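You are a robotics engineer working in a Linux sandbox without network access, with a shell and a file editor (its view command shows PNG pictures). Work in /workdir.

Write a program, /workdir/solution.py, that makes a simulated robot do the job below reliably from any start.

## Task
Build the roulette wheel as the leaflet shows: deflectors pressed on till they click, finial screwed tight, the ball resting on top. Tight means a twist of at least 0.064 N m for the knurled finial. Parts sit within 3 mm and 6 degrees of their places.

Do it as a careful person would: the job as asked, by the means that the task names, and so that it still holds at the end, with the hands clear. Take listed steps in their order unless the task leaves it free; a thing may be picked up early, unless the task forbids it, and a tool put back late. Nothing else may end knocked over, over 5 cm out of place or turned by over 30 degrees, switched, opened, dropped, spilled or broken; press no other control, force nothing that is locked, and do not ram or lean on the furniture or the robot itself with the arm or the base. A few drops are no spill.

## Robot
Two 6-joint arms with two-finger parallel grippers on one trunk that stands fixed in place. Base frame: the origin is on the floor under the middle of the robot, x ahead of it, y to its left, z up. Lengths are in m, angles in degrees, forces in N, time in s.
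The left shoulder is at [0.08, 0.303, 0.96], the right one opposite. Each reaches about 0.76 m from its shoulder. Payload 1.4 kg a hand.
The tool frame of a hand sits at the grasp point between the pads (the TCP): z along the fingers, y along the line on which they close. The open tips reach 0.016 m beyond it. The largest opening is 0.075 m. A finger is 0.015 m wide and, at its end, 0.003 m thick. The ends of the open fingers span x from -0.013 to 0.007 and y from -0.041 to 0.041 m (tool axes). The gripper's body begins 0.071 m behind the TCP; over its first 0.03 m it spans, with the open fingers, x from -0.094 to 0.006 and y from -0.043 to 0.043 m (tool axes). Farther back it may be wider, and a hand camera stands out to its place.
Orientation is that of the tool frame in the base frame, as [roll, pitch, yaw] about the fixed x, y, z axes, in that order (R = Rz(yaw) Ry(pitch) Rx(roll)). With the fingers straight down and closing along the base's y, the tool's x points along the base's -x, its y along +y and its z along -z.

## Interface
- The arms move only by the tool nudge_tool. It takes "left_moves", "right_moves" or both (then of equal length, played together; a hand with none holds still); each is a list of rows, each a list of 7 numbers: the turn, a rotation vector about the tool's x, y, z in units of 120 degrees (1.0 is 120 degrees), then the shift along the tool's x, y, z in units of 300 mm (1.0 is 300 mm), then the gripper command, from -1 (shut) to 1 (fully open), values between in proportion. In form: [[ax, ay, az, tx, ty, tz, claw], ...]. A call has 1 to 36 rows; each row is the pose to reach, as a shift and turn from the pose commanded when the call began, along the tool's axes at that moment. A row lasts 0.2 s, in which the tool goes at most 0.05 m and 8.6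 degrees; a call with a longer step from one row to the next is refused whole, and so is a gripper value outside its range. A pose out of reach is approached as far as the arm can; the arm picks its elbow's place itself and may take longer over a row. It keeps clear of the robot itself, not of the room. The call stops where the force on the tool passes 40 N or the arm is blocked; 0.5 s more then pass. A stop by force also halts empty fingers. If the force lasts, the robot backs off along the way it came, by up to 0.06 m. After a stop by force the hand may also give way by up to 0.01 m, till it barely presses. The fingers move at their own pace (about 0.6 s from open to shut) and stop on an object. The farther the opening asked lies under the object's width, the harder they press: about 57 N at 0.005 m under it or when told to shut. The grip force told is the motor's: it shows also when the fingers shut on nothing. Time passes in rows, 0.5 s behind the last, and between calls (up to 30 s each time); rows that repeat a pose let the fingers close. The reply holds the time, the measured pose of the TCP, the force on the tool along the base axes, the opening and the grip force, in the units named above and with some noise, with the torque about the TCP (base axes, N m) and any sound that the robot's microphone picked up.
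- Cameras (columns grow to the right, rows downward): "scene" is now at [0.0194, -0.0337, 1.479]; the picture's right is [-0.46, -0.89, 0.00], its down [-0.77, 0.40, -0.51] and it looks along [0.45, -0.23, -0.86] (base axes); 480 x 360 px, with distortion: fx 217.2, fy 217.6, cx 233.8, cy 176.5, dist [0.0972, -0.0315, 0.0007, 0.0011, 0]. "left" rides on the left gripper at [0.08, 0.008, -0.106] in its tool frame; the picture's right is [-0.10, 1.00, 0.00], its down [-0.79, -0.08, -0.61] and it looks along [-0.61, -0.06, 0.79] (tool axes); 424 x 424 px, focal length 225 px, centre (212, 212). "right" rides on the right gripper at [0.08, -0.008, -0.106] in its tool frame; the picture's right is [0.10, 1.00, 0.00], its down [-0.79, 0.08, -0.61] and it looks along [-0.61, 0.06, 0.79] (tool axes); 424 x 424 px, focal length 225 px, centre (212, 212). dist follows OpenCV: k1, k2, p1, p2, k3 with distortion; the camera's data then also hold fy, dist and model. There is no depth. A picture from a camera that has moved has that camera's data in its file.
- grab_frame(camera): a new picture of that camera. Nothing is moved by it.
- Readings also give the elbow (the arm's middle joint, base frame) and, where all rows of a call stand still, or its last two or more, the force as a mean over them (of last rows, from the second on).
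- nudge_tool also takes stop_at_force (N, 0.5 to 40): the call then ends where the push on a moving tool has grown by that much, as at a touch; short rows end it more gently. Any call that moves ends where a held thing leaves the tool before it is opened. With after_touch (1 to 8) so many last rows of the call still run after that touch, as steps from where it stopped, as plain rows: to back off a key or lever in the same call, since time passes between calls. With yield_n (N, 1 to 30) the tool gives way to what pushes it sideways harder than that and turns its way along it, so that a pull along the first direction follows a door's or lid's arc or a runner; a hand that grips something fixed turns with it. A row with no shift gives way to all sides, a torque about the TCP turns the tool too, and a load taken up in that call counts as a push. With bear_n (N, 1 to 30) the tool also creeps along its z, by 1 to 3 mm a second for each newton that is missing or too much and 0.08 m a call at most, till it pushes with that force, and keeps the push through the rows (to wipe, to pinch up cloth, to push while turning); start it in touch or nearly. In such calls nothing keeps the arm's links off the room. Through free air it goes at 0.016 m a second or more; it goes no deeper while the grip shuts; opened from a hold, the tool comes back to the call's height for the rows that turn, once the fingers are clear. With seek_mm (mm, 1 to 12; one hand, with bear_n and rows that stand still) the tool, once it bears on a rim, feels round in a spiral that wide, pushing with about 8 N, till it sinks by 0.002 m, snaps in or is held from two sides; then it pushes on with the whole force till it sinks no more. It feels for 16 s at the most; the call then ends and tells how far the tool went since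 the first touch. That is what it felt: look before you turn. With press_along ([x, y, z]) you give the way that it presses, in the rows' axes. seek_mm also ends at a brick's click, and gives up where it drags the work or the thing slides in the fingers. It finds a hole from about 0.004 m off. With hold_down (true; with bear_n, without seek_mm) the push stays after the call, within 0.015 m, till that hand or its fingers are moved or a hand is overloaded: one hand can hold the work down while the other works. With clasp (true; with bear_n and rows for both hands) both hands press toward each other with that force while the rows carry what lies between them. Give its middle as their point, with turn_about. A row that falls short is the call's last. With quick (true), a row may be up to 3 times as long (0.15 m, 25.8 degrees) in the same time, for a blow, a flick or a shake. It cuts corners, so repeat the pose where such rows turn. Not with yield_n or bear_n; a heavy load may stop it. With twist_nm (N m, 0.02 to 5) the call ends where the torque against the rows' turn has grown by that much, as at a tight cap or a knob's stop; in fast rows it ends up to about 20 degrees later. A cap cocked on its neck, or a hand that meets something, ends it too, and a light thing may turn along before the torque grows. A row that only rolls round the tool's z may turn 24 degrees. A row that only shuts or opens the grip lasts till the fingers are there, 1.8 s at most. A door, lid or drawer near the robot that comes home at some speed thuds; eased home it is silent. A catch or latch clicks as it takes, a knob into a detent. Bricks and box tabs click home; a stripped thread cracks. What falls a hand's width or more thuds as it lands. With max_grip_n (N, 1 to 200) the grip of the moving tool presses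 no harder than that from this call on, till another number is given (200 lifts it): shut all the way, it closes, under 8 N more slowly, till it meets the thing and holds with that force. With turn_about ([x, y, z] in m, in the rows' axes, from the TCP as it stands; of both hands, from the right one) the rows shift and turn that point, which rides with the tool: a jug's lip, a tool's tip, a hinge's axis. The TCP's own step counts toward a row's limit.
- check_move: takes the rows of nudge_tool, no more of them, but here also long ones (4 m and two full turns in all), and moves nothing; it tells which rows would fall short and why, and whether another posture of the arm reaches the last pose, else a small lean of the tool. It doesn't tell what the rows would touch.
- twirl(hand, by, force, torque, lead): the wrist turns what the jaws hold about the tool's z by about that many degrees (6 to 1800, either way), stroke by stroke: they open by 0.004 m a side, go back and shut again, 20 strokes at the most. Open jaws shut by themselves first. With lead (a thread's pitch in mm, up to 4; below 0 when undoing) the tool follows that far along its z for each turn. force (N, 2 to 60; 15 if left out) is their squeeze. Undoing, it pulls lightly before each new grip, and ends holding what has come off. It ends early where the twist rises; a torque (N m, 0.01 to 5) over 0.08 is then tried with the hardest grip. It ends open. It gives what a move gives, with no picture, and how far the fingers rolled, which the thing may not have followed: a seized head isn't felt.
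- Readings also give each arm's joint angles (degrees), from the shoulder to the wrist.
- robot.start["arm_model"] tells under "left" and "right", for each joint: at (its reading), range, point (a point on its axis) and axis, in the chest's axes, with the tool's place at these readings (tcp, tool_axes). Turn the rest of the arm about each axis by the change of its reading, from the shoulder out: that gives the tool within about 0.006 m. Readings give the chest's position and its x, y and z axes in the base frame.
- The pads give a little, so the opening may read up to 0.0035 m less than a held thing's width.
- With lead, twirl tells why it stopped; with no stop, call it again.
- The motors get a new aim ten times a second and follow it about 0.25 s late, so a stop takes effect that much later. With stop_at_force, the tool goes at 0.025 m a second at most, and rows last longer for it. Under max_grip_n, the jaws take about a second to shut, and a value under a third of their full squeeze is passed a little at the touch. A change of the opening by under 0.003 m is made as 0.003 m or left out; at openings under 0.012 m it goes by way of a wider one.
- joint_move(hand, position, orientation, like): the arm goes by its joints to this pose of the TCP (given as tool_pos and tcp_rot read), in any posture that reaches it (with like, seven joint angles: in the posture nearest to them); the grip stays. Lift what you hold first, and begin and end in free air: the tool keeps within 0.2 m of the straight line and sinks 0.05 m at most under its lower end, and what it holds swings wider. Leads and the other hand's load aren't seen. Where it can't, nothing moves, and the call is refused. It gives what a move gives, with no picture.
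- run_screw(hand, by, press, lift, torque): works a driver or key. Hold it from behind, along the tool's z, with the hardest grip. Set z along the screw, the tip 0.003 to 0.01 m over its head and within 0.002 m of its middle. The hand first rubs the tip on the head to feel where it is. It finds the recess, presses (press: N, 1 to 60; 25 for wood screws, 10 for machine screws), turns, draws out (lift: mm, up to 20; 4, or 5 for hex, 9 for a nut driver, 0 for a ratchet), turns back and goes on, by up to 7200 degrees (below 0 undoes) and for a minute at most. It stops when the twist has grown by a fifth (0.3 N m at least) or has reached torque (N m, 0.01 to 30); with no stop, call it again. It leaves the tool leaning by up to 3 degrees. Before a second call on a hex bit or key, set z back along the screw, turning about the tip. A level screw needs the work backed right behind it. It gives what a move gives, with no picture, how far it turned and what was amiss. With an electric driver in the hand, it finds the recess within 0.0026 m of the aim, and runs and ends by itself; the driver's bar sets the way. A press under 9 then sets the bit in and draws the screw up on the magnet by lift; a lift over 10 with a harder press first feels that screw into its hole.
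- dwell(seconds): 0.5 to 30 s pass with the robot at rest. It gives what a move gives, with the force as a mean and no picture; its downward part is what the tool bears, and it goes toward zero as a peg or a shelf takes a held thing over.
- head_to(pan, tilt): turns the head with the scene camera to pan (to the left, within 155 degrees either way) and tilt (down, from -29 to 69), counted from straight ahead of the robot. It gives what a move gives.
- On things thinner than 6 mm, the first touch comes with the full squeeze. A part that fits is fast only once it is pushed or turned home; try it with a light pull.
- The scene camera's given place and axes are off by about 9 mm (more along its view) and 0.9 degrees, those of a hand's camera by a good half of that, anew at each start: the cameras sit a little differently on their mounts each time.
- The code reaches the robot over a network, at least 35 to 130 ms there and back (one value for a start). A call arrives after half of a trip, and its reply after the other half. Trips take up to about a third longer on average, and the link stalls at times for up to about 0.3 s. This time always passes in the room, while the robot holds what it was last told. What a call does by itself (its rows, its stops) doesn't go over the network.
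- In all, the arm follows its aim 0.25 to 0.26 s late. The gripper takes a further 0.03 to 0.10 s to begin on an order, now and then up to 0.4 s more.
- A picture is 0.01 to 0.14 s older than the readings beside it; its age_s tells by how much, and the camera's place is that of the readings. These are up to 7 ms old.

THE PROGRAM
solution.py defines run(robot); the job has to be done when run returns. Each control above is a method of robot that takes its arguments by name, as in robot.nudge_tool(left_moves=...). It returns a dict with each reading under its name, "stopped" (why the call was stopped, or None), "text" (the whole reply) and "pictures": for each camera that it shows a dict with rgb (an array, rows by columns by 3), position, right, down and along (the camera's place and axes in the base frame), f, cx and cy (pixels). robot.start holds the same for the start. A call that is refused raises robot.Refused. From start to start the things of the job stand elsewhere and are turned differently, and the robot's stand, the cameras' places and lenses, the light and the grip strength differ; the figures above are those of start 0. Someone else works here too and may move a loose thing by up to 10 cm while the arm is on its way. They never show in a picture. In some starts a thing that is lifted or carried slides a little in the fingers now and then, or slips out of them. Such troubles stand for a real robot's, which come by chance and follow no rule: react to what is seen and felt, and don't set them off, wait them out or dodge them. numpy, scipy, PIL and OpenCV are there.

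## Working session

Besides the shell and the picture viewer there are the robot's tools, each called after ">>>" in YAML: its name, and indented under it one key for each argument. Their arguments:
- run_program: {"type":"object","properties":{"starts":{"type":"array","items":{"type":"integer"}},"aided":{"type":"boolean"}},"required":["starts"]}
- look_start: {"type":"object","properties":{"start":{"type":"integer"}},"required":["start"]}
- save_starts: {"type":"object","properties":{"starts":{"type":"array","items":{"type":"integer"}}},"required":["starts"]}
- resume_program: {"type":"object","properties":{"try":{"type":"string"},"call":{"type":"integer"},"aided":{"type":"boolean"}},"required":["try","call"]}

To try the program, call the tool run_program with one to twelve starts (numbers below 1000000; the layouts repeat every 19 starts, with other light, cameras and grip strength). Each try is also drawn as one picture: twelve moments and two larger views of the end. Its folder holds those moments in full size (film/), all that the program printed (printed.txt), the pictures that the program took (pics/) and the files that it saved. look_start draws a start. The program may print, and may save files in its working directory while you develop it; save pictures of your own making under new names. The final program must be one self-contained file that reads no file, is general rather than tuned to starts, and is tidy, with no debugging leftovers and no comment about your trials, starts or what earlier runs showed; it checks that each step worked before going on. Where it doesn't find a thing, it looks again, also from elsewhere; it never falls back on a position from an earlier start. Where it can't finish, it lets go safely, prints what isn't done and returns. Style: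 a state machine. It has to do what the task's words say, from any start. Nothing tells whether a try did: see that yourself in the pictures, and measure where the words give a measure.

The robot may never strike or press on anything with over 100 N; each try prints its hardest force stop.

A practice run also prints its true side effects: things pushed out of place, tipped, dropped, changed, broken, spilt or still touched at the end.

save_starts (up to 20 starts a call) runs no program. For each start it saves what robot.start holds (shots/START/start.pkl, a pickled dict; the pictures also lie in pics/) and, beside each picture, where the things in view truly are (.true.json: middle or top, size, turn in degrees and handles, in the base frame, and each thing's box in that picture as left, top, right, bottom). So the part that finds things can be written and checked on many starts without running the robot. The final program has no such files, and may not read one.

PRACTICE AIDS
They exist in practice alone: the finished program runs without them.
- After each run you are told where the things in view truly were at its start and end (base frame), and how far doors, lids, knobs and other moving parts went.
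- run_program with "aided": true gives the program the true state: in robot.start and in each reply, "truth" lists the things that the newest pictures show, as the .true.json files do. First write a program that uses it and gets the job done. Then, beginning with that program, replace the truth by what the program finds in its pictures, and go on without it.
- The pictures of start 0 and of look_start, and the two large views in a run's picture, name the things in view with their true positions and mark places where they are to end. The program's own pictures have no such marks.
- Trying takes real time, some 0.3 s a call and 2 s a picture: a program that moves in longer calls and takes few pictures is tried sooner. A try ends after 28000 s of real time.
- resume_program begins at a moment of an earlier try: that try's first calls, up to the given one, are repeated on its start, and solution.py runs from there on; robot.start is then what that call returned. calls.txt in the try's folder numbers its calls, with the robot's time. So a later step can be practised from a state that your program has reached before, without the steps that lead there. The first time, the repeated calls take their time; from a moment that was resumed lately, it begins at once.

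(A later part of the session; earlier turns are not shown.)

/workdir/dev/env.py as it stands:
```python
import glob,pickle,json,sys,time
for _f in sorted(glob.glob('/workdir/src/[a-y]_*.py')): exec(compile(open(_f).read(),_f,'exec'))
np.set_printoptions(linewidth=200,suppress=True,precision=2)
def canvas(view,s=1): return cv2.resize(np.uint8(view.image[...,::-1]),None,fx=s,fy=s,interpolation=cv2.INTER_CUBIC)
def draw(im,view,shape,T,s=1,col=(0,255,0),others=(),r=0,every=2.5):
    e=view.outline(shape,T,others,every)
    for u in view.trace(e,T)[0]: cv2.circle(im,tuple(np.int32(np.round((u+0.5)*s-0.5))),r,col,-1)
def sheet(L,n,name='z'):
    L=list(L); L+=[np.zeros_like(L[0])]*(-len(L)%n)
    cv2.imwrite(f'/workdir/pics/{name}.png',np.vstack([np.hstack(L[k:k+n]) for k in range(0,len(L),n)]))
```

```bash
cd /workdir && cat src/k_fitting.py
```

```text
# -------------------------------------------------------------------------------------- fitting

class Fitter(Handler):
    """Fits the held part into the bowl.  Heights count from the part's goal."""
    TWIST, TWIST_GRIP, THREAD, THREAD_PITCH, MOST_STROKES = 0.11, 16, 6 * MM, 1 * MM, 50
    AIMS = np.array(4 * [(0, 0)] + [(1.5, 0), (-1.5, 0), (3, 0), (-3, 0), (0, 0), (0, 1.5), (0, -1.5)]) * MM
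    SUNK = 3.3 * MM

    def hand_at(self, carry, height, aside=0.0):
        return pose(height * UP + aside) @ self.bowl.pose @ carry.goal @ inv(carry.part.place)

    def offset(self, carry):
        return pos(carry.part.pose) - pos(self.bowl.pose @ carry.goal)

    def look(self, carry):
        """Where the part is from its goal, by sight."""
        self.check_grip(carry.arm)
        view = carry.arm.view()
        self.see_held(view)
        self.check_bowl(view)
        return self.offset(carry)

    def align(self, carry, height, within):
        self.look(carry)
        carry.arm.settle(self.hand_at(carry, height), within)
        trace('aligned', height / MM, gap(carry.arm.pose, self.hand_at(carry, height)) / spread(MM, DEG))

    def approach(self, carry):
        kind = carry.part.kind
        self.travel(carry.arm, self.hand_at(carry, max(SPINDLE_TOP, kind.gate) + 0.025 - kind.seat))
        self.align(carry, kind.gate - kind.seat + 0.012, 1.2 * MM)

    def lower(self, carry, height, aside=0.0, **options):
        """Lowers the part, which the soft arm does gently; gives the height at which it then is."""
        carry.arm.line(self.hand_at(carry, height, aside), touching=True, **options)
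        trace('lower', height / MM, self.offset(carry) / MM, carry.arm.force, carry.arm.sounds, carry.arm.reply['stopped'])
        return self.offset(carry)[2]

    def wriggle(self, carry, height):
        """Lowers the part slowly, in small circles, so that it finds its way over an edge."""
        arm, u = carry.arm, np.arange(1, 31) / 30
        circles = 2 * MM * np.minimum(u / 0.2, (1 - u) / 0.15).clip(0, 1)[:, None] * level(u * 8 * math.pi)
        step = gap(arm.command_for(self.hand_at(carry, height)), arm.command)
        path = moved(arm.command, np.outer(u, step))
        arm.send(pose(pos(path) + circles, axes(path)), touching=True)
        trace('wriggle', height / MM, self.offset(carry) / MM, arm.force)
        return self.offset(carry)[2]

    def centre(self, carry, height):
        """Feels where a ring lies in the hand, from how far it can go each way round the spindle's thin end."""
        arm, part, ends = carry.arm, carry.part, []
        arm.settle(self.hand_at(carry, height))
        for way in level(QUARTERS[[0, 2, 1, 3]]):
            self.lower(carry, height, 7 * MM * way)
            ends.append(self.offset(carry) * [1, 1, 0])
        trace('centre', np.mean(ends, 0) / MM)
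        shift = pose(-np.mean(ends, 0) @ axes(arm.pose))
        part.place, part.gripped = shift @ part.place, shift @ part.gripped

    def twist(self, carry, height):
        """Presses the part down with a twist, for a close fit binds at some turns.  The wheel and cross go back."""
        arm, part, goal = carry.arm, carry.part, carry.goal
        carry.goal = max(goal @ upright((0, 0, 0), np.array([15, -15]) * DEG),
                         key=lambda T: arm.reaches(self.bowl.pose @ raised(T, height) @ inv(part.place)))
        reached = self.lower(carry, height)
        if part.kind.copies < 36:
            carry.goal = goal
            reached = self.lower(carry, height)
        return reached

    def dabs(self, carry):
        """Dabs the part onto its peg or spindle till it holds fast; yields how far it sank and missed the aim.

        The camera cannot tell how far off the part is, but where it rests on the top, that is known.
        """
        arm, part, gate = carry.arm, carry.part, carry.part.kind.gate - carry.part.kind.seat
        self.approach(carry)
        self.look(carry)
        for count, (along, across) in enumerate(self.AIMS):
            aim = along * unit(np.cross(arm.pose[:3, 1], -UP)) + across * arm.pose[:3, 1]
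            arm.dab(self.hand_at(carry, gate, aim))
            sunk = gate - self.look(carry)[2]
            trace('dab', count, self.offset(carry) / MM, aim / MM, arm.force)
            if sunk < (0 if count else self.SUNK):
                ray = unit(pos(part.place) - pos(arm.mount))
                slope = arm.pose[2, :3] @ ray
                shift = pose(ray * sunk * slope / (slope ** 2 + 0.06))
                part.place, part.gripped = shift @ part.place, shift @ part.gripped
            trace('rests', self.offset(carry) / MM)
            yield sunk, norm((self.offset(carry) - aim)[:2])
            down = self.offset(carry)[2] < gate - self.SUNK
            self.lower(carry, gate + 5 * MM, self.offset(carry) * [1, 1, 0])
            if down and arm.force[2] < -3.5:
                return
        raise Trouble(f'the {part.name} did not go on')

    def is_threaded(self, carry):
        offset = self.offset(carry)
        return norm(offset[:2]) < 5 * MM and offset[2] < carry.part.kind.gate - carry.part.kind.seat

    def engage(self, carry):
        """Gets the part onto the spindle."""
        for sunk, _ in self.dabs(carry):
            if sunk > self.SUNK:
                return

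    def withdraw(self, carry, gap=4 * MM):
        arm = carry.arm
        arm.rise(0, touching=True)
        if arm.held:
            self.release(arm, gap)
        arm.rise(max(SPINDLE_TOP + TABLE + TIP + 0.015 - arm.pose[2, 3], 0.035))

    def press(self, carry):
        """Presses a deflector down, and harder if that took it onto its peg; tells whether it clicked."""
        aside = self.offset(carry) * [1, 1, 0]
        for force in (8, 14, 22):
            self.lower(carry, 0, aside, push=-force * UP)
            carry.fast = 'snap' in carry.arm.sounds or 'click' in carry.arm.sounds
            if carry.fast or self.lower(carry, 0, aside) > self.SUNK:
                break
        return carry.fast

    def press_on(self, carry):
        """Presses a deflector onto its peg till it clicks, or holds against a light pull."""
        carry.arm.sounds = ''
        if not any((miss < 2 * MM or sunk > self.SUNK) and self.press(carry) for sunk, miss in self.dabs(carry)):
            self.press(carry)
        self.withdraw(carry, 3 * MM)

    def slide_down(self, carry):
        """Takes a ring over the spindle's shoulder and on as far as the hand can go."""
        kind = carry.part.kind
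        shoulder, height, sticks = SHOULDER - kind.seat, self.offset(carry)[2], 0
        for _ in range(20):
            if height > shoulder - 7 * MM:
                if sticks % 3:
                    self.centre(carry, shoulder + 3 * MM)
                else:
                    self.look(carry)
                carry.arm.settle(self.hand_at(carry, shoulder + 5 * MM), 0.5 * MM)
                height = self.wriggle(carry, shoulder - 7 * MM)
            target = max(height - 0.015, kind.drop - 4 * MM)
            height = self.lower(carry, target)
            if height > max(target + 5 * MM, kind.drop + self.SUNK):
                sticks += 1
                if kind.copies == 36 or height < shoulder - 7 * MM:
                    height = self.twist(carry, target - min(sticks - 1, 4) * 2 * MM)
            if height < kind.drop + self.SUNK and target < kind.drop:
                return
            if sticks > 6:
                break
        raise Trouble(f'the {kind.name} sticks on the spindle')

    def slide_on(self, carry):
        """A part on the spindle may hold on to the bowl, so it is always let go before the hand lifts."""
        if self.is_threaded(carry):
            turn = heading((inv(self.bowl.pose @ carry.goal) @ carry.part.pose)[:, 0])
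            self.swing_round(carry, turn, 0, self.offset(carry)[2], touching=True)
        else:
            self.engage(carry)
        try:
            self.slide_down(carry)
        finally:
            self.withdraw(carry)

    def stroke_ends(self, carry):
        """How far the hand can swing about the spindle, anticlockwise and clockwise."""
        arm, angles = carry.arm, np.arange(-200, 201, 5) * DEG
        hands = self.bowl.pose @ upright((0, 0, 0), angles) @ carry.goal @ inv(carry.part.place)
        barred = angles[(arm.reaches(hands) < 8 * DEG) | (self.room(hands, 0.036, self.things()) < 3 * MM)]
        return (min(barred[barred > 0].min(initial=4) - 5 * DEG, 100 * DEG),
                max(barred[barred < 0].max(initial=-4) + 5 * DEG, -100 * DEG))

    def swing_round(self, carry, start, end, height, **options):
        """Swings the hand about the spindle; gives the angle at which it then is."""
        arm, first = carry.arm, self.hand_at(carry, 0)

        def commands(u):
            turns = upright((0, 0, 0), start + u * (end - start))
            hands = raised(self.bowl.pose @ turns @ inv(self.bowl.pose) @ first, height)
            return arm.chain.forward(arm.joints_for(hands) + arm.sag)

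        arm.send(arm.eased(commands), **options)
        return heading((inv(self.bowl.pose) @ arm.pose @ inv(first) @ self.bowl.pose)[:, 0])

    def tighten(self, carry):
        """Turns the finial stroke by stroke, till it takes the twist twice running."""
        arm, (back, forth) = carry.arm, self.stroke_ends(carry)
        trace('ends', back / DEG, forth / DEG)
        angle, height, stops = 0.0, min(self.offset(carry)[2], self.THREAD), 0
        for _ in range(self.MOST_STROKES):
            reached = self.swing_round(carry, angle, forth, height - 3 * MM, touching=True, twist_nm=self.TWIST)
            height = max(height - self.THREAD_PITCH * (angle - reached) / (2 * math.pi), 0)
            stops = stops + 1 if arm.reply['stopped'] else 0
            trace('stroke', angle / DEG, reached / DEG, height / MM, self.offset(carry) / MM, arm.force, arm.reply[arm.side + '_ft_torque'], bool(arm.reply['stopped']))
            carry.fast = stops > 1 and angle - reached < 20 * DEG
            if carry.fast:
                return
            arm.set_opening(carry.part.kind.width + 9 * MM)
            angle = self.swing_round(carry, reached, back, height)
            arm.settle(self.bowl.pose @ upright((0, 0, 0), angle) @ inv(self.bowl.pose) @ self.hand_at(carry, height),
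                       1.2 * MM)
            arm.set_opening(0, max_grip_n=self.TWIST_GRIP)
            if arm.opening < carry.part.kind.width - 6 * MM:
                break
        raise Trouble('the finial did not get tight')

    def screw_on(self, carry):
        if not self.is_threaded(carry):
            self.engage(carry)
        try:
            self.tighten(carry)
        finally:
            self.withdraw(carry)

    def lay_on(self, carry):
        """Lays the ball into the finial's cup."""
        self.approach(carry)
        self.align(carry, 4 * MM, 0.5 * MM)
        self.align(carry, 4 * MM, 0.5 * MM)
        for depth in (3 * MM, 7 * MM, 11 * MM):
            if self.lower(carry, -depth) > 2.5 * MM - depth:
                break
        self.withdraw(carry, 5 * MM)

    def seen_height(self, view, part, goal):
        """How far above its goal a view shows a part, on the goal's axis, and how well."""
        self.check_bowl(view)
        shifts, best = grid(steps(MM, 0.5 * MM), steps(MM, 0.5 * MM), steps(4 * MM, 0.5 * MM)), (0.0, 0.0)
        for height in np.arange(0, part.kind.gate - part.kind.seat + 8 * MM, 8 * MM):
            T = raised(self.bowl.pose @ goal, height)
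            edges = view.outline(part.shape, T, self.things(part))
            scores = view.score_shifts(edges, T, shifts, 0.7) * min(len(edges) / 25, 1)
            best = max(best, (scores.max(), height + shifts[scores.argmax(), 2]))
        trace('height', part.name, best[0], best[1] / MM)
        return best[::-1]

    def is_home(self, carry):
        """Looks whether a part sits at its seat, or has dropped beyond the fingers; if not, notes where it is."""
        arm, part, target = carry.arm, carry.part, pos(self.bowl.pose @ carry.seat)
        for turn in (None, 40 * DEG, -40 * DEG):
            view = arm.view() if turn is None else self.look_at(
                arm, target, 0.15 + SPINDLE_TOP - part.kind.seat, yaw=heading(target - arm.chain.base) + turn)
            height, score = self.seen_height(view, part, carry.seat)
            shows, place = score > (0.7 if part.name == 'ball' else 0.35), raised(carry.seat, height)
            twist, sure = 0.0, True
            if part.name == 'wheel':
                T = self.bowl.pose @ raised(carry.goal, height)
                twist, sure = wrap(heading(carry.goal[:, 0]) + wheel_turn(view, T)), green_pocket(view, T) is not None
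            low = height < max(4.2 * MM, part.kind.drop - 4 * MM)
            home = shows or carry.fast if part.name == 'deflector' else shows and low and abs(twist) < 3.5 * DEG
            if sure and (home or shows and low):
                break
        part.place, part.inspected = carry.seat if home else place @ upright((0, 0, 0), twist), True
        if not (shows or home):
            self.lose(part)
        return home and (carry.fast or part.name != 'finial')
```

```bash
cd /workdir && cat src/e_arm.py
```

```text
# --------------------------------------------------------------------------- calibration and arms

class Trouble(Exception):
    """A step did not work out as planned."""


class Calibration:
    """A Kalman filter over the errors of both arms' readings and the places of the things seen.

    An arm's errors: six joint offsets, shift and tilt of its base, the give of three joints under
    weight, a step in the tool's frame, and what is left over in each joint at the present posture.
    """
    LEFT_OVER = np.full(6, 0.12 * DEG)
    SIGMAS = np.hstack([np.array([0.8, 0.6, 0.6, 2.5, 1.5, 4]) * DEG, [5 * MM] * 3, [0.3 * DEG, 0.5 * DEG],
                        [0.001, 0.002, 0.003], spread(0.8 * MM, 0.25 * DEG), LEFT_OVER])
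    SIZE = len(SIGMAS)

    def __init__(self):
        self.errors = np.zeros((2, self.SIZE))
        self.errors[:, 10:14] = -0.7 * DEG, 0.0008, 0, 0.0055
        self.things, self.postures = [], np.zeros((2, 6))
        self.covariance = variances(self.SIGMAS, self.SIGMAS)

    def span(self, item):
        if isinstance(item, Thing):
            return 2 * self.SIZE + 6 * self.things.index(item) + np.arange(6)
        return item.index * self.SIZE + np.arange(self.SIZE)

    def put(self, thing, T, covariance):
        """Starts afresh with a thing at about this pose."""
        if thing not in self.things:
            self.things.append(thing)
            self.covariance = np.pad(self.covariance, (0, 6))
        span = self.span(thing)
        thing.carrier, thing.place = None, T
        self.covariance[span], self.covariance[:, span] = 0, 0
        self.covariance[np.ix_(span, span)] = covariance

    def hand(self, arm, q, errors=None):
        """The true pose of the tool at these angles of the joints."""
        e = self.errors[arm.index] if errors is None else errors
        bent = q + e[..., :6] + e[..., 20:]
        bent[..., 1:4] += e[..., 11:14] * arm.chain.weight_torques(q)[..., 1:4]
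        base = pose(arm.chain.base + e[..., 6:9], rot(e[..., 9:11] @ np.eye(2, 3))) @ pose(-arm.chain.base)
        return base @ arm.chain.forward(bent) @ pose(e[..., 14:17], rot(e[..., 17:20]))

    def visit(self, arm, q):
        """Turns to another posture: what was left over at the last one fades as the joints move on."""
        keep, rest = math.exp(-norm(q - self.postures[arm.index]) / (40 * DEG)), self.span(arm)[-6:]
        self.postures[arm.index] = q
        self.errors[arm.index, -6:] *= keep
        self.covariance[rest] *= keep
        self.covariance[:, rest] *= keep
        self.covariance[rest, rest] += (1 - keep ** 2) * self.LEFT_OVER ** 2

    def slopes(self, view, thing):
        """How a thing seems to step in a view with each of the unknowns."""
        hands = self.hand(view.arm, view.links, self.errors[view.arm.index] + 1e-5 * np.eye(self.SIZE))
        slopes = np.zeros((6, len(self.covariance)))
        slopes[:, self.span(view.arm)] = gap(view.hand @ inv(hands) @ thing.pose, thing.pose).T / 1e-5
        slopes[:, self.span(thing)] = np.eye(6)
        return slopes

    def doubt(self, view, thing):
        """How far from its pose a thing may seem to be in a view."""
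        view.recall()
        slopes = self.slopes(view, thing)
        return slopes @ self.covariance @ slopes.T + misreading(view.eye, thing)

    def learn(self, view, thing, found):
        """Takes in a fit that began from the thing's pose and its doubt."""
        doubt = self.doubt(view, thing)
        gain = self.covariance @ self.slopes(view, thing).T @ np.linalg.inv(doubt)
        change = gain @ gap(found.pose, thing.pose)
        self.covariance -= gain @ (doubt - found.covariance) @ gain.T
        self.errors += change[:2 * self.SIZE].reshape(2, -1)
        for other, step in zip(self.things, change[2 * self.SIZE:].reshape(-1, 6)):
            if other.place is not None and not other.carrier:
                other.place = moved(other.place, step)
        view.recall()

    def save(self):
        return self.errors.copy(), self.covariance.copy(), self.postures.copy(), [t.place for t in self.things]

    def restore(self, saved):
        self.errors, self.covariance, self.postures, places = saved
        for thing, place in zip(self.things, places):
            thing.place = place


class HandView(View):
    """A picture of a hand's camera, which keeps the posture that it was taken in."""

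    def __init__(self, arm, picture):
        super().__init__(picture['rgb'], None, picture['f'], (picture['cx'] - 0.5, picture['cy'] - 0.5))
        self.arm, self.links, self.opening = arm, arm.links, arm.opening
        self.recall()

    def recall(self):
        """Brings the camera's pose up to date with the calibration."""
        self.arm.calibration.visit(self.arm, self.links)
        self.hand = self.arm.calibration.hand(self.arm, self.links)
        self.camera = self.hand @ self.arm.mount

    def without_hand(self):
        self.recall()
        for corners in sides(FINGER.corners, self.opening) + [PALM.corners]:
            self.cover(apply(self.hand, corners))
        self.cover_shape(PLATE, np.eye(4))
        return self

    def share_in_sight(self, thing):
        """How much of a thing's outline lies in the open part of the picture, if it is near enough."""
        self.recall()
        edges = self.outline(thing.shape, thing.pose, every=5, whole=True)
        points = apply(thing.pose, edges[:, :3])
        return np.mean(self.shows(self.project(points)) & (norm(points - self.eye) < 0.5)) if len(points) else 0.0

    def spot(self, kind, place):
        """The best fit of a kind of part near a place, with its pose in the hand's frame."""
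        found = spot_part(self, kind, place)
        found.pose = inv(self.hand) @ found.pose
        return found


class Arm:
    """One arm: its readings, its command, its camera, and its moves in true poses."""
    ROW_SHIFT, ROW_TURN, MOST_ROWS = 0.04, 7.5 * DEG, 36
    PLAY = np.array([0.14, 0, 0, 0, 0.09, 0.04]) * DEG
    STIFFNESS = np.array([80, 80, 80, 10, 10, 10])
    DEAD = PLAY + np.array([0.14, 0.32, 0.18, 0.14, 0.16, 0.18]) * DEG

    def __init__(self, robot, side, calibration):
        self.robot, self.side, self.calibration = robot, side, calibration
        self.index, self.sign = (0, 1) if side == 'left' else (1, -1)
        self.chain = Chain(np.add(robot.start['chest position'], [0.06, 0.3 * self.sign, 0]))
        self.q, self.play, self.sounds = None, np.zeros(6), ''
        self.take(robot.start)
        self.command, self.sag, self.taken_up = self.read, np.zeros(6), np.zeros(6)
        self.claw = 1.0
        self.held = None
        self.mount = self.first_mount = inv(self.read) @ camera_of(robot.start['pictures'][side])

    def take(self, reply):
        self.reply = reply
        turn = Rotation.from_euler('xyz', reply[self.side + '_tcp_rot'], degrees=True)
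        self.read = pose(reply[self.side + '_tool_pos'], turn.as_matrix())
        self.opening = reply[self.side + '_gripper_width']
        self.force = np.array(reply[self.side + '_force'])
        self.sounds += str(reply.get('heard') or '')
        before, self.q = self.q, self.chain.inverse(self.read)
        if before is not None:
            self.play = np.clip(self.play - (self.q - before), -self.PLAY, self.PLAY)
        self.calibration.visit(self, self.links)

    @property
    def links(self):
        """The joints' angles, which trail the motors' by their play."""
        return self.q + self.play

    @property
    def pose(self):
        return self.calibration.hand(self, self.links)

    def distance(self, places):
        return norm((places - self.chain.base)[..., :2])

    def joints_for(self, T):
        """The joints' angles at which the tool has this true pose."""
        read = T @ inv(self.pose) @ self.read
        for _ in range(3):
            q = self.chain.inverse(read)
            read = T @ inv(self.calibration.hand(self, q)) @ self.chain.forward(q)
        return self.chain.inverse(read)

    def reaches(self, T):
        """The joints' slack at true poses."""
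        return self.chain.slack(self.joints_for(T))

    def send(self, commands, touching=False, **options):
        """Runs through commanded poses, a row each.  In free air, notes how the joints sag."""
        for first in range(0, len(commands), self.MOST_ROWS):
            batch = np.array(commands[first:first + self.MOST_ROWS])
            relative = inv(self.command) @ batch
            rows = np.column_stack([rotvec(axes(relative)) / (120 * DEG), pos(relative) / 0.3,
                                    np.full(len(batch), self.claw)])
            self.take(self.robot.nudge_tool(**{self.side + '_moves': rows.tolist()}, **options))
            for turn in np.diff(self.chain.inverse(np.array([self.command, *batch])), axis=0):
                self.taken_up = np.clip(self.taken_up + turn, -self.DEAD, self.DEAD)
            self.command = batch[-1]
            if self.reply['stopped']:
                self.command = self.read
                return False
            if 'out of reach' in self.reply['text']:
                self.command = self.chain.forward(self.links + self.taken_up + self.sag)
                return False
        if not touching:
            self.sag += 0.7 * (self.chain.inverse(self.command) - self.links - self.taken_up - self.sag)
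        return True

    def eased(self, path, pace=1.0):
        """The poses of path(0..1) in rows that begin and end gently."""
        fine = gap(path(np.linspace(0, 1, 21)[1:]), path(np.linspace(0, 1, 21)[:-1]))
        rows = 20 * max(norm(fine[:, :3]).max() / self.ROW_SHIFT, norm(fine[:, 3:]).max() / self.ROW_TURN) / pace
        speeds = np.ones(max(1, math.ceil(rows)))
        if len(speeds) > 1:
            speeds = np.hstack([0.4, speeds, 0.5, 0.15])
        return path(np.cumsum(speeds) / speeds.sum())

    def swing(self, goal, pace=1.0):
        """Goes to a posture, straight in the joints' space."""
        for _ in range(5):
            q = self.chain.inverse(self.command)
            if self.send(self.eased(lambda u: self.chain.forward(q + np.outer(u, goal + self.sag - q)), pace)):
                return
            if not self.reply['stopped'] and abs(self.q - goal).max() < 10 * DEG:
                return
            if not self.chain.strain(self.q):
                break
            pace = min(pace, 0.4)
        raise Trouble(f'the {self.side} arm was stopped: {self.reply["stopped"] or "out of reach"}')

    def glide(self, command, pace=1.0, **options):
        """Moves the commanded pose in a straight line."""
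        step = gap(command, self.command)
        return self.send(self.eased(lambda u: moved(self.command, np.outer(u, step)), pace), **options)

    def command_for(self, T, push=(0, 0, 0)):
        """The command that takes the tool to a true pose, there to push with the fingertips by a force."""
        goal = self.joints_for(T)
        take_up = np.clip(self.taken_up + 3 * (goal - self.links), -self.DEAD, self.DEAD)
        give = np.hstack([push, np.cross(TIP * T[:3, 2], push)]) @ self.chain.jacobian(goal) / self.STIFFNESS
        return self.chain.forward(goal + self.sag + take_up + give)

    def line(self, T, push=(0, 0, 0), **options):
        return self.glide(self.command_for(T, push), 0.3, **options)

    def miss(self, T):
        """How far the fingertips are from a pose; height counts less, a degree as a millimetre."""
        tips = pose([0, 0, TIP])
        step = gap(T @ tips, self.pose @ tips)
        return max(norm(step[:2]), abs(step[2]) / 1.5, norm(step[3:] * [1, 1, 0.5]) * 0.7 * MM / DEG)

    def settle(self, T, within=0.7 * MM):
        """Moves and corrects till the soft joints have truly brought the tool to a pose."""
        sag, stalls = self.sag.copy(), 0
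        for _ in range(7):
            if self.miss(T) < within:
                return
            before = self.pose
            self.line(T)
            stalls = stalls + 1 if self.miss(T) > max(3 * MM, 2.5 * self.miss(before)) else 0
            if stalls > 1:
                self.sag = sag
                trace('blocked', self.miss(T) / MM, self.force)
                raise Trouble(f'something is in the way of the {self.side} hand')

    def rise(self, height, **options):
        self.line(raised(self.pose, height), **options)

    def dab(self, T):
        """Comes down through a pose by the shoulder alone, which is surer than by three sticking joints."""
        shoulder = np.eye(6)[1]
        turn = shoulder / self.distance(pos(T))
        self.settle(self.calibration.hand(self, self.joints_for(T) - 3 * MM * turn), 0.5 * MM)
        goal = self.chain.inverse(self.command) + 11 * MM * turn + shoulder * (self.DEAD - self.taken_up)
        self.glide(self.chain.forward(goal), 0.2, touching=True)

    def set_opening(self, opening, **options):
        self.claw = float(np.clip(2 * opening / FULL_OPENING - 1, -1, 1))
        self.send([self.command] * 2, touching=True, **options)

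    def picture(self):
        return HandView(self, self.robot.grab_frame(camera=self.side)['pictures'][self.side])

    def view(self):
        return self.picture().without_hand()

    def clearance(self, T, things, floor=0.0):
        """How near the hand, with what it holds, comes to the things at true poses."""
        points = hand_points(self.opening)
        if self.held:
            points = np.vstack([points, apply(self.held.place, self.held.shape.points)])
        points = apply(T, points)
        return np.minimum(clearance(points, things), points[..., 2].min(-1) - TABLE - floor)
```

```bash
cd /workdir && cat src/d_vision.py; cat dev/ov.py dev/lg.sh dev/rq.py dev/rp.py; ls runs | tail -5; ls runs/*046* 2>/dev/null
```

```text
# -------------------------------------------------------------------------------------- vision

def sample(image, pixels):
    """Bilinear values of an image at an array of (column, row) positions."""
    flat = pixels.reshape(-1, 2).astype(np.float32)
    padded = np.vstack([flat, np.zeros((-len(flat) % 1024 + 1024, 2), np.float32)]).reshape(-1, 1024, 2)
    values = cv2.remap(image, padded, None, cv2.INTER_LINEAR, borderMode=cv2.BORDER_REPLICATE)
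    values = values.reshape(padded.size // 2, -1)
    return values[:len(flat)].reshape(*pixels.shape[:-1], values.shape[1])


class View:
    """A picture with the pose of its pinhole camera."""

    def __init__(self, rgb, camera, focal, centre):
        self.image = rgb.astype(np.float32)
        self.camera, self.focal, self.centre = camera, focal, np.asarray(centre, float)
        self.open = np.zeros(rgb.shape[:2], np.uint8)
        self.open[3:-3, 3:-3] = 1
        self.fields = {}
        self.grain = 1.5 * np.median(np.abs(cv2.Laplacian(self.image, cv2.CV_32F))) / 4.5

    @property
    def eye(self):
        return pos(self.camera)

    def project(self, points):
        local = (points - self.eye) @ axes(self.camera)
        return local[..., :2] / np.maximum(local[..., 2:], 1e-3) * self.focal + self.centre

    def cover(self, points, margin=2):
        """Leaves out the part of the picture that the convex hull of these points takes up."""
        hull = cv2.convexHull(np.int32(np.clip(self.project(points), -9999, 9999).round()))
        cv2.fillConvexPoly(self.open, hull, 0)
        cv2.polylines(self.open, [hull], True, 0, 2 * margin + 1)

    def cover_shape(self, shape, T, margin=3):
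        for solid, place in shape.solids:
            points = apply(T @ place, solid.points)
            points = points[(points - self.eye) @ self.camera[:3, 2] > 0.02]
            if len(points):
                self.cover(points, margin)
        self.fields = {}

    def shows(self, pixels):
        return sample(self.open, pixels)[..., 0] > 0

    def in_sight(self, points, others):
        seen = self.shows(self.project(points))
        for other in others:
            seen[seen] = ~other.hides(points[seen], self.eye)
        return seen

    def takes_in(self, places, within=0.46):
        """Which places of the table it sees from near and steeply enough to tell small things."""
        near = norm(places - self.eye) < min(within, 2 * (self.eye[2] - TABLE))
        return near & (abs(self.project(places) - self.centre).max(-1) < self.centre.max())

    def field(self, blur):
        """The direction of the edge at each pixel, as its doubled angle, whatever the contrast."""
        if blur not in self.fields:
            gx, gy = (cv2.Sobel(self.image, cv2.CV_32F, *d, scale=0.125) for d in ((1, 0), (0, 1)))
            xx, yy, xy = dot(gx, gx), dot(gy, gy), dot(gx, gy)
            energy = cv2.GaussianBlur(xx + yy, (0, 0), 1.5) + 2 + 4 * self.grain ** 2
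            angles = np.dstack([xx - yy, 2 * xy]) * (self.open / energy)[..., None]
            self.fields[blur] = cv2.GaussianBlur(angles.astype(np.float32), (0, 0), blur)
        return self.fields[blur]

    def outline(self, shape, T, others=(), every=2.5, whole=False):
        """The edges that the shape shows at this pose, in its own frame, `every` pixels apart."""
        eye = (self.eye - pos(T)) @ axes(T)
        edges = shape.edges(eye, every * norm(eye - shape.centre) / self.focal)
        return edges if whole else edges[self.in_sight(apply(T, edges[:, :3]), others)]

    def trace(self, edges, T):
        """Pixels and normals of the edges; a normal points to the brighter side, where known."""
        pixels = self.project(apply(T, edges[:, :3]))
        along = unit(self.project(apply(T, edges[:, :3] + 1e-4 * edges[:, 3:6])) - pixels)
        return pixels, along[..., ::-1] * [1, -1] * np.where(edges[:, 6:] < 0, -1, 1)

    def agreement(self, pixels, normals, blur):
        """From -1 to 1: how well the picture's edges run along the given ones."""
        f, (x, y) = sample(self.field(blur), pixels), np.moveaxis(normals, -1, 0)
        return f[..., 0] * (x * x - y * y) + f[..., 1] * 2 * x * y

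    def score(self, edges, T, blur=0.7):
        return self.agreement(*self.trace(edges, T), blur).sum(-1) / max(len(edges), 1)

    def score_shifts(self, edges, T, shifts, blur):
        normals = self.trace(edges, T)[1]
        pixels = self.project(apply(T, edges[:, :3]) + shifts[:, None])
        return self.agreement(pixels, normals, blur).sum(-1) / max(len(edges), 1)

    def edge_offsets(self, pixels, normals, sided, reach):
        """How far along each normal the likeliest edge lies, and its strength."""
        span = np.arange(-reach - 1.5, reach + 1.51, 0.25)
        line = pixels[:, None] + span[:, None] * normals[:, None]
        across = normals[:, None, ::-1] * [1, -1]
        profile = sum(sample(self.image, line + k * across) for k in (-1, 0, 1)) / 3
        change, span = profile[:, 6:] - profile[:, :-6], span[3:-3]
        strength = np.where(sided[:, None] & (change.sum(-1) < 0), 0, norm(change))
        peak = np.zeros(strength.shape, bool)
        peak[:, 2:-2] = (strength[:, 2:-2] >= strength[:, 1:-3]) & (strength[:, 2:-2] > strength[:, 3:-1])
        best = np.argmax(peak * np.sqrt(strength) * np.exp(-0.5 * (span / (0.8 * reach)) ** 2), 1)
        rows, found = np.arange(len(best)), best > 0
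        a, b, c = (strength[rows, np.maximum(best, 2) + k] for k in (-2, 0, 2))
        return span[best] + 0.5 * np.clip(0.5 * (a - c) / np.minimum(a - 2 * b + c, -1e-6), -1, 1), b * found

    def equations(self, edges, T, reach):
        """Linear equations for the step that lays the edges on the picture's."""
        pixels, normals = self.trace(edges, T)
        offsets, strength = self.edge_offsets(pixels, normals, edges[:, 6] != 0, reach)
        points = apply(T, edges[:, :3])
        depth = (points - self.eye) @ self.camera[:3, 2]
        slope = np.column_stack([self.focal * normals, -dot(normals, pixels - self.centre)])
        slope = (slope / depth[:, None]) @ axes(self.camera).T
        weights = strength ** 2 / (strength ** 2 + (4 + 4 * self.grain) ** 2)
        return np.hstack([slope, np.cross(points - pos(T), slope)]), offsets, weights


@dataclass
class Fit:
    pose: np.ndarray
    covariance: np.ndarray
    score: float
    count: int


def fit(sights, start, prior, covariance, reaches, others=(), noise=0.5):
    """Refines a pose on the edges in (view, shape) pairs, from a prior pose and its covariance."""
    T, known = start, np.linalg.inv(covariance)
    total = known
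    for reach in reaches:
        outlines = [(view, view.outline(shape, T, others)) for view, shape in sights]
        if sum(len(edges) for _, edges in outlines) < 8:
            return Fit(start, covariance, 0.0, 0)
        J, offsets, weights = map(np.concatenate, zip(*[view.equations(edges, T, reach)
                                                        for view, edges in outlines if len(edges)]))
        step = np.zeros(6)
        for scale in np.linspace(1, 0.3, 4) * reach:
            w = weights / (1 + ((offsets - J @ step) / scale) ** 2) / noise ** 2
            total = known + (J.T * w) @ J
            step = np.linalg.solve(total, J.T @ (w * offsets) + known @ gap(prior, T))
        T = moved(T, step)
    score = sum(view.score(edges, T) * len(edges) for view, edges in outlines) / len(J)
    return Fit(T, np.linalg.inv(total), float(score), len(J))


def search(view, shape, prior, covariance, others=(), count=1200):
    """The pose that fits best within the prior's spread: draws, keeps the best and draws round them."""
    size = view.focal * shape.reach / norm(view.eye - pos(prior))
    edges = view.outline(shape, prior, others, every=np.clip(size / 15, 2, 9))
    if len(edges) < 8:
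        return Fit(prior, covariance, 0.0, 0)
    sizes, directions = np.linalg.eigh(covariance)
    root = (directions * np.sqrt(np.maximum(sizes, 0))).T
    draws = np.random.default_rng(0).normal(size=(count, 6))
    blur = float(np.clip(view.focal * math.sqrt(np.trace(covariance[:2, :2])) / norm(view.eye - pos(prior)) / 5, 1, 3))
    kept = np.zeros((1, 6))
    for scale in (1.6, 0.5, 0.2, 0.08):
        tried = np.resize(kept, draws.shape) + scale * draws
        scores = view.score(edges, moved(prior, tried @ root), round(max(1, blur * min(2 * scale, 1))))
        kept = tried[np.argsort(0.004 * dot(tried, tried) - scores)[:count // 40]]
    return fit([(view, shape)], moved(prior, kept[0] @ root), prior, covariance, (2.5, 1.5, 1.5), others)


def misreading(eye, thing, distrust=1):
    """The covariance of what a picture gets wrong about a thing, above all a small one's distance."""
    ray = thing.centre - eye
    blur = 0.3 * norm(ray) / 225
    covariance = variances(spread(blur, blur / thing.shape.reach))
    covariance[:3, :3] += np.outer(ray, ray) * (distrust * blur / thing.shape.reach) ** 2
    return covariance


def variances(*sigmas):
    return np.diag(np.hstack(sigmas) ** 2)


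def standing(shift, turn, rise=0.0):
    """The covariance of a pose that rests flat."""
    return variances([shift, shift, rise + 0.2 * MM, 0.1 * DEG, 0.1 * DEG, turn])


def camera_of(picture):
    R = np.column_stack([picture['right'], picture['down'], picture['along']])
    return pose(picture['position'], Rotation.from_matrix(R).as_matrix())


def head_view(picture):
    f, centre = picture['f'], np.array([picture['cx'], picture['cy']]) - 0.5
    lens = np.array([[f, 0, centre[0]], [0, picture.get('fy', f), centre[1]], [0, 0, 1]])
    square = np.array([[f, 0, centre[0]], [0, f, centre[1]], [0, 0, 1]])
    rgb = cv2.undistort(picture['rgb'], lens, np.asarray(picture.get('dist', np.zeros(5))), None, square)
    return View(rgb, camera_of(picture), f, centre)


def fit_mount(nominal, views):
    """The camera's pose on the hand, from the fingers' edges in its views."""
    sights = []
    for view in views:
        lines = np.vstack(sides(FINGER_LINES, view.opening) + [PALM_LINE[None]])
        sights.append((View(view.image, np.eye(4), view.focal, view.centre), Shape(Wire(apply(inv(nominal), lines)))))
    shifts = grid(steps(9 * MM, MM), steps(9 * MM, MM), steps(24 * MM, 1.5 * MM))
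    scores = sum(view.score_shifts(view.outline(shape, np.eye(4), every=7), np.eye(4), shifts, 1.5)
                 for view, shape in sights[:3])
    found = fit(sights, pose(shifts[scores.argmax()]), np.eye(4), variances(spread(8 * MM, 0.4 * DEG)),
                (3, 2, 1.5, 1.5))
    return nominal @ inv(found.pose), found.score


def spot_bowl(view):
    """The bowl in a picture from afar: a ring of light wood, dark within and without."""
    places = grid(np.arange(0.1, 1.0, 0.008), np.arange(-1.0, 1.0, 0.008), [TABLE])
    places = places[view.shows(view.project(places))]
    wood = (orange(view.image) * view.open).astype(np.float32)

    def share(radius, height):
        ring = radius * level(np.arange(24) * math.pi / 12) + height * UP
        return sample(wood, view.project(places[:, None] + ring)).mean((1, 2))

    scores = share(0.106, 0.052) - (share(0.06, 0.045) + share(0.155, 0.06)) / 2
    T = pose(places[scores.argmax()])
    found = fit([(view, BOWL)], T, T, variances([0.03, 0.03, 2 * MM], [0.01] * 3), (3, 2, 1.5))
    return pos(found.pose), scores.max()


def spot_leaflet(view, bowl):
    """The leaflet behind the bowl: a bright leaning rectangle that faces it."""
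    light = np.log(view.image.min(-1) + 20).astype(np.float32)
    u, v = grid(np.linspace(-1, 1, 9), np.linspace(-1, 1, 7)).T
    rim = np.maximum(abs(u), abs(v)) == 1

    def face(grow):
        up = 0.5 + v[rim] * (0.5 + grow / 0.306)
        return np.column_stack([u[rim] * (0.21 + grow), 0.153 * up - 0.0965, 0.265 * up])

    def contrast(T, width):
        inner, outer = (sample(light, view.project(apply(T, face(g))))[..., 0] for g in (-width, width))
        return np.clip(inner - outer, -0.3, 0.8).mean(-1)

    yaw, aside, back = grid(heading(bowl) - math.pi / 2 + steps(100, 4) * DEG,
                            steps(0.21, 0.015), np.arange(0.24, 0.44, 0.015)).T
    T = upright(bowl + aside[:, None] * level(yaw) + back[:, None] * level(yaw + math.pi / 2), yaw)
    best = T[contrast(T, 0.016).argmax()]
    for size, width in ((0.005, 0.009), (0.002, 0.005)):
        x, y, yaw = grid(steps(4, 1), steps(4, 1), steps(4, 1)).T * size
        T = moved(best, np.column_stack([x, y, 0 * x, 0 * x, 0 * x, 4 * yaw]))
        scores = contrast(T, width)
        best = T[scores.argmax()]
    return best, scores.max()


def overlap(view, kind, T):
    """How well a kind's colour fills its outline at this pose, and nothing else near it."""
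    shape, eye = kind.shape, (view.eye - pos(T)) @ axes(T)
    screen = shape.reach * grid(steps(1.4, 0.1), steps(1.4, 0.1), [-1])
    screen = shape.centre + screen @ swing_onto(UP, eye - shape.centre).T
    screen = screen[view.shows(view.project(apply(T, screen)))]
    inside, paint = shape.hides(screen, eye), kind.paint(sample(view.image, view.project(apply(T, screen))))
    if inside.all() or not inside.any():
        return 0.0
    painted = paint > (np.median(paint[inside]) + np.median(paint[~inside])) / 2
    return (inside & painted).sum() / (inside | painted).sum()


def judged(view, kind, found):
    """Bare metal is known by its edges alone, so these must fit better where it is than beside it.

    The brass parts have much the same edges, but differ in their outlines.
    """
    if kind.paint is brass and found.count:
        found.score += 2 * (overlap(view, kind, found.pose) - 0.75)
    if kind.paint is jagged and found.count:
        beside = 0.012 * level(np.arange(48) * 7.5 * DEG)
        found.score -= max(view.score_shifts(view.outline(kind.shape, found.pose), found.pose, beside, 0.7).max(), 0)
    return found


def likely_places(view, kind, count):
    """Places on the table that have more of a kind's colour than their surroundings."""
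    paint, ring = np.float32(kind.paint(view.image)), level(np.arange(20) * math.pi / 10)
    places = grid(view.eye[0] + steps(0.36, 3 * MM), view.eye[1] + steps(0.36, 3 * MM), [TABLE])
    places = places[view.takes_in(places)]

    def mean(radius):
        pixels = view.project(places[:, None] + radius * ring + kind.ring[1] * UP)
        shown = view.shows(pixels)
        return (sample(paint, pixels)[..., 0] * shown).sum(1) / np.maximum(shown.sum(1), 1), shown.mean(1)

    (inner, inner_shown), (outer, outer_shown) = mean(kind.ring[0]), mean(kind.radius + 8 * MM)
    contrast = (inner - outer) * (inner_shown > 0.55) * (outer_shown > 0.25)
    for _ in range(count):
        if contrast.max(initial=0) > 0.4:
            place = places[contrast.argmax()]
            contrast[norm(places - place) < np.clip(kind.radius, 0.02, 0.04)] = 0
            yield place


def spot_part(view, kind, place):
    """The best fit of a kind of part near a place, however it rests there."""
    span = np.clip(0.6 * kind.shape.reach, 7 * MM, 15 * MM)
    shifts = grid(steps(span, 1.2 * MM), steps(span, 1.2 * MM), [0])
    every = np.clip(view.focal * kind.shape.reach / norm(view.eye - place) / 8, 2, 9)

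    def coarse(T):
        scores = view.score_shifts(view.outline(kind.shape, T, every=every, whole=True), T, shifts, 1.0)
        return scores.max(), pose(pos(T) + shifts[scores.argmax()], axes(T))

    def fine(T, lean):
        found = fit([(view, kind.shape)], T, T, variances([4 * MM, 4 * MM, 3 * MM, lean, lean, 10 * DEG]),
                    (2.5, 1.5, 1.5))
        found.score *= min(1, found.count / (0.7 * len(view.outline(kind.shape, found.pose, whole=True))))
        return judged(view, kind, found)

    def best(flat):
        starts = sorted(map(coarse, kind.rests(place, flat)), key=lambda start: -start[0])
        return max((fine(T, (1 if flat else 8) * DEG) for _, T in starts[:2]), key=lambda found: found.score)

    flat = best(True)
    leaning = best(False) if kind.leans else flat
    return leaning if leaning.score > flat.score + 0.1 and tilt_of(leaning.pose) > 4 * DEG else flat


def pockets(view, T, paint):
    """Angles round a wheel at this pose, and how much of a colour its pockets show there; NaN where hidden."""
    angles = np.arange(360) * DEG
    pixels = view.project(apply(T, np.multiply.outer([0.056, 0.061, 0.066], level(angles)) + 10 * MM * UP))
    return angles, np.where(view.shows(pixels), paint(sample(view.image, pixels)), np.nan).mean(0)


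def green_pocket(view, T):
    """Where the green pocket lies on a wheel at this pose; None if it does not show."""
    angles, share = np.nan_to_num(pockets(view, T, green))
    near = abs(wrap(angles - angles[:, None])) < 8 * DEG
    sums = near @ share
    return heading((share * near[sums.argmax()]) @ level(angles)) if sums.max() > 4 else None


def wheel_turn(view, T):
    """How far a wheel is turned from this pose.  Without the green pocket, the red ones tell a small turn."""
    turn = green_pocket(view, T) or 0.0
    angles, share = pockets(view, T @ upright((0, 0, 0), turn), red)
    shown = np.isfinite(share)
    if shown.sum() < 40:
        return turn
    return turn + np.angle((share[shown] - share[shown].mean()) @ np.exp(18.5j * angles[shown])) / 18.5
"""ov.py run size call[:name][@] ... : overlay sheet; red prior, green found; size>0 zooms on the thing (half width px)"""
exec(open('/workdir/dev/env.py').read())
import os
r=sys.argv[1]; d=sorted(glob.glob(f'/workdir/runs/*_start{r}'))[-1] if r.isdigit() else f'/workdir/runs/{r}'
start,log,marks=pickle.load(open(d+'/log.pkl','rb'))
if os.path.exists(d+'/marks.pkl'): marks=pickle.load(open(d+'/marks.pkl','rb'))
half=int(sys.argv[2]); L=[]; S=400
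for a in sys.argv[3:]:
    bare=a.endswith('@'); a=a.rstrip('@'); n,_,name=a.partition(':'); n=int(n)
    while log[n-1][0]!='grab_frame': n-=1
    p=list(log[n-1][2]['pictures'].values())[0]; M=[m for m in marks or [] if m[0]==n and name in m[1]]
    c=np.array([212.,212]); h=212
    if half:
        h=half; c=np.array([218.,180])
        if M:
            v=View(p['rgb'],M[0][2],p['f'],(p['cx']-.5,p['cy']-.5)); sh=BOWL if M[0][1]=='bowl' else KINDS[M[0][1]].shape
            if M[0][1]!='bowl': c=v.project(apply(M[0][4],sh.centre[None]))[0]
    s=S/2/h; A=np.array([[-s,0,S/2+s*c[0]],[0,-s,S/2+s*c[1]]])
    im=cv2.warpAffine(np.uint8(255*(p['rgb'][...,::-1]/255)**0.8),A,(S,S),flags=cv2.INTER_CUBIC)
    for m in [] if bare else M:
        v=View(p['rgb'],m[2],p['f'],(p['cx']-.5,p['cy']-.5)); sh=BOWL if m[1]=='bowl' else KINDS[m[1]].shape
        for T,col in ((m[3],(0,0,255)),(m[4],(0,255,0))):
            for u in v.trace(v.outline(sh,T),T)[0]@A[:,:2].T+A[:,2]: cv2.circle(im,tuple(np.int32(np.round(u))),1 if s>2 else 0,col,-1)
    cv2.putText(im,f'{n} '+' '.join(f'{m[1][:4]}{m[5]:.2f}' for m in M),(3,15),0,0.5,(0,255,255)); L.append(im)
sheet(L,min(4,len(L)))
#!/bin/bash
# lg.sh start from to [regex]
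d=$(ls -d /workdir/runs/*start$1 | tail -1); [ -d /workdir/runs/$1 ] && d=/workdir/runs/$1
awk -v a=$2 -v b=$3 '{n=split($0,x,"#"); if (n>1) k=x[n]+0; if (k>=a && k<=b) print}' $d/log.txt | grep -E "${4:-.}" | sed -E 's/ +/ /g; s/\[ /[/g' | cut -c1-${W:-150}
"""rq.py run upto: replays a run's logged replies through the CURRENT solution.py (smoke test; valid while the calls agree)"""
import sys,pickle,os
sys.path.insert(0,'/workdir/dev'); from rp import *
d=rundir(sys.argv[1]); start,log,_=pickle.load(open(d+'/log.pkl','rb'))
os.makedirs('/tmp/rq',exist_ok=True); os.chdir('/tmp/rq'); ns={'__name__':'__main__'}; exec(compile(open('/workdir/solution.py').read(),'sol','exec'),ns)
F=Fake(start,log,int(sys.argv[2]))
try: ns['run'](F)
except Stop: pass
print('calls',F.k)
"""replay(run, upto): runs the run's own program on its logged replies; returns the namespace"""
import pickle,os,sys,glob
class Stop(BaseException): pass
class Fake:
    class Refused(Exception): pass
    def __init__(s,start,log,upto): s.start=start; s.log=log; s.k=0; s.upto=upto
    def __getattr__(s,name):
        def call(**kw):
            if s.k>=min(s.upto,len(s.log)): raise Stop()
            n,_,rep,_=s.log[s.k]; s.k+=1
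            assert n==name,(n,name,s.k)
            if 'refused' in rep: raise s.Refused(rep['refused'])
            return rep
        return call
def rundir(r): return sorted(glob.glob(f'/workdir/runs/*_start{r}'))[-1] if str(r).isdigit() else f'/workdir/runs/{r}'
def replay(run,upto=10**9):
    d=rundir(run); start,log,_=pickle.load(open(d+'/log.pkl','rb'))
    src=open(d+'/solution.py').read(); src=src[:src.index('import pickle, time')]+open('/workdir/dev/dbg.py').read()
    w='/tmp/rp/'+os.path.basename(d); os.makedirs(w,exist_ok=True); os.chdir(w); ns={'__name__':'__main__'}; exec(compile(src,'sol','exec'),ns)
    try: ns['run'](Fake(start,log,upto))
    except Stop as e: ns["_exc"]=e
    os.chdir('/workdir'); return ns
if __name__=='__main__':
    ns=replay(sys.argv[1],int(sys.argv[2]) if len(sys.argv)>2 else 10**9); d=rundir(sys.argv[1])
    pickle.dump(ns['ROBOT'].marks,open(d+'/marks.pkl','wb')); os.system(f'cp /tmp/rp/{os.path.basename(d)}/log.txt {d}/log2.txt')
046_start41
046_start42
046_start46
046_start47
046_start48
runs/046_start38:
calls.txt
film
film.png
log.pkl
log.txt
pics
printed.txt
solution.py

runs/046_start41:
calls.txt
film
film.png
log.pkl
log.txt
pics
printed.txt
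solution.py

runs/046_start42:
calls.txt
film
film.png
log.pkl
log.txt
pics
printed.txt
solution.py

runs/046_start46:
calls.txt
film
film.png
log.pkl
log.txt
pics
printed.txt
solution.py

runs/046_start47:
calls.txt
film
film.png
log.pkl
log.txt
pics
printed.txt
solution.py

runs/046_start48:
calls.txt
film
film.png
log.pkl
log.txt
pics
printed.txt
solution.py
```

```bash
cd /workdir && W=170 dev/lg.sh 47 705 765 | head -90; python3 dev/ov.py 47 70 712:ball 721:ball 727@ 730@
```

```text
STATE VERIFY 2 1208.50 cpu 152 #707
see bowl 1.34 154 1.47 [0.18 -0.7 0.08 -0.22 -0.01 -0. ] #708
height finial 0.58 -1.00 #708
 TRUTH knurled finial [0. 0. 125.] yaw 175.0 tilt 0
STATE CHOOSE 1 1208.50 cpu 152 #708
carry ball 0.64 right 5.00 seat [0. 0. 0.13] #708
STATE INSPECT 1 1208.50 cpu 153 #708
see ball 1.50 26 26.68 [-7.46 3.46 4.66 -0.03 -0.6 -0.08] #712
STATE CHOOSE 1 1216.10 cpu 153 #712
carry ball 0.64 right 5.00 seat [0. 0. 0.13] #712
STATE PICK 1 1216.10 cpu 154 #712
see ball 1.49 26 4.84 [-4.79 2.25 5.4 -0.08 -0.32 -0.02] #715
settled [-2.62 1.08 0.45 0.12 0.48 0.2 ] #716
see ball 1.49 29 3.67 [-3.31 1.9 3.91 -0.42 -0.19 0.03] #717
settled [-0.25 -0.32 -0.18 -0.17 -0.21 -0.04] #718
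see ball 1.44 32 3.43 [-2.95 1.1 2.72 0.06 -0.45 -0.03] #719
settled [-0.61 0.24 -0.75 0.1 0.2 -0.06] #720
see ball 1.46 32 2.28 [-2.34 1.04 2.62 -0.19 -0.45 -0. ] #721
gripped 14.60 57.80 [1.68 -0.16 -0.48 0.27 0.02 -0.09] #722
STATE FIT 1 1226.70 cpu 155 #723
held 0.95 14 [-0.43 0.03 -0.18 -0. -0. 0. ] #727
see bowl 1.30 146 0.85 [1.17 0.1 0.33 -0.06 -0.17 0.02] #727
aligned 12.00 [-0.17 0.47 -1.15 0.02 0.16 -0.09] #729
held 1.02 14 [-0.16 0.11 -0.12 0.01 -0. -0.01] #730
see bowl 1.33 142 1.07 [0.4 0.45 0.2 -0.03 -0.08 0.04] #730
blocked 3.86 [-0.3 -0.6 4.5] #732
FIT: something is in the way of the right hand
STATE RECOVER 1 1235.30 cpu 156 #732
STATE CHOOSE 1 1237.10 cpu 156 #733
carry ball 0.55 right 5.00 seat [0. 0. 0.13] #733
STATE FIT 1 1237.10 cpu 156 #733
held 1.03 15 [-0.3 0.05 -0.14 0. -0. -0. ] #735
see bowl 1.28 147 2.21 [-0.78 0.07 -0.74 -0.02 0.1 -0.14] #735
aligned 12.00 [-0.42 0.07 -0.64 -0.01 -0.3 -0.09] #736
held 1.04 14 [-0.07 0.08 -0.08 0.01 -0. -0.01] #737
see bowl 1.33 141 1.23 [0.58 -0.04 0.27 -0.08 -0.14 0.01] #737
blocked 4.01 [-1.8 0.6 4.2] #739
FIT: something is in the way of the right hand
STATE RECOVER 1 1242.20 cpu 157 #739
STATE CHOOSE 1 1243.90 cpu 157 #740
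carry ball 0.56 right 5.00 seat [0. 0. 0.13] #740
STATE FIT 1 1243.90 cpu 157 #740
held 0.97 14 [-0.4 0.05 -0.18 0. -0. -0. ] #742
see bowl 1.31 143 0.17 [0.03 0.03 -0.03 -0.05 -0.04 0.01] #742
aligned 12.00 [-0.75 -0.14 0.3 -0.05 -0. -0.24] #743
held 1.05 14 [-0.01 0.09 -0.06 0.01 -0. -0.01] #744
see bowl 1.33 141 0.86 [-0.23 -0.36 -0.09 -0.08 -0.03 -0.01] #744
blocked 3.88 [1. -0.2 7.2] #746
FIT: something is in the way of the right hand
STATE RECOVER 1 1249.00 cpu 158 #746
STATE CHOOSE 1 1250.70 cpu 158 #747
carry ball 0.56 right 5.00 seat [0. 0. 0.13] #747
STATE FIT 1 1250.70 cpu 158 #747
held 1.13 13 [-0.13 0.11 -0.12 0.01 -0. -0.01] #749
see bowl 1.31 146 1.23 [0.56 0.39 0.31 -0.03 -0.11 0.03] #749
aligned 12.00 [1.01 -0.26 0.2 -0.06 0.17 -0.26] #750
held 1.05 14 [0.05 0.02 -0.01 0. -0. -0. ] #751
see bowl 1.33 139 0.61 [0.07 0.37 -0.14 -0. -0.03 0.02] #751
blocked 3.83 [2.1 -0.7 7.4] #753
FIT: something is in the way of the right hand
STATE RECOVER 1 1255.80 cpu 159 #753
STATE CHOOSE 1 1257.30 cpu 159 #754
carry ball 0.56 right 5.00 seat [0. 0. 0.13] #754
STATE FIT 1 1257.30 cpu 160 #754
held 0.99 14 [-0.34 0.01 -0.13 -0. -0. 0.01] #756
see bowl 1.29 144 1.13 [-0.2 -0.64 -0.38 -0.06 0.01 -0.04] #756
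aligned 12.00 [0.49 -0.86 0.56 -0.14 -0.06 -0.21] #758
held 1.08 14 [0.17 0.01 0.04 0. -0. -0. ] #759
see bowl 1.32 140 0.57 [0.2 0.29 0.05 -0.02 -0.07 0.02] #759
blocked 3.52 [1.9 -1. 8.6] #762
FIT: something is in the way of the right hand
STATE RECOVER 1 1263.90 cpu 160 #762
STATE CHOOSE 1 1265.70 cpu 160 #763
carry ball 0.56 right 5.00 seat [0. 0. 0.13] #763
STATE FIT 1 1265.70 cpu 161 #763
held 1.20 14 [0.22 0.05 0.04 0.01 -0. -0.01] #765
see bowl 1.32 142 0.31 [-0.18 0.12 0.28 -0.03 0.01 0.01] #765
```

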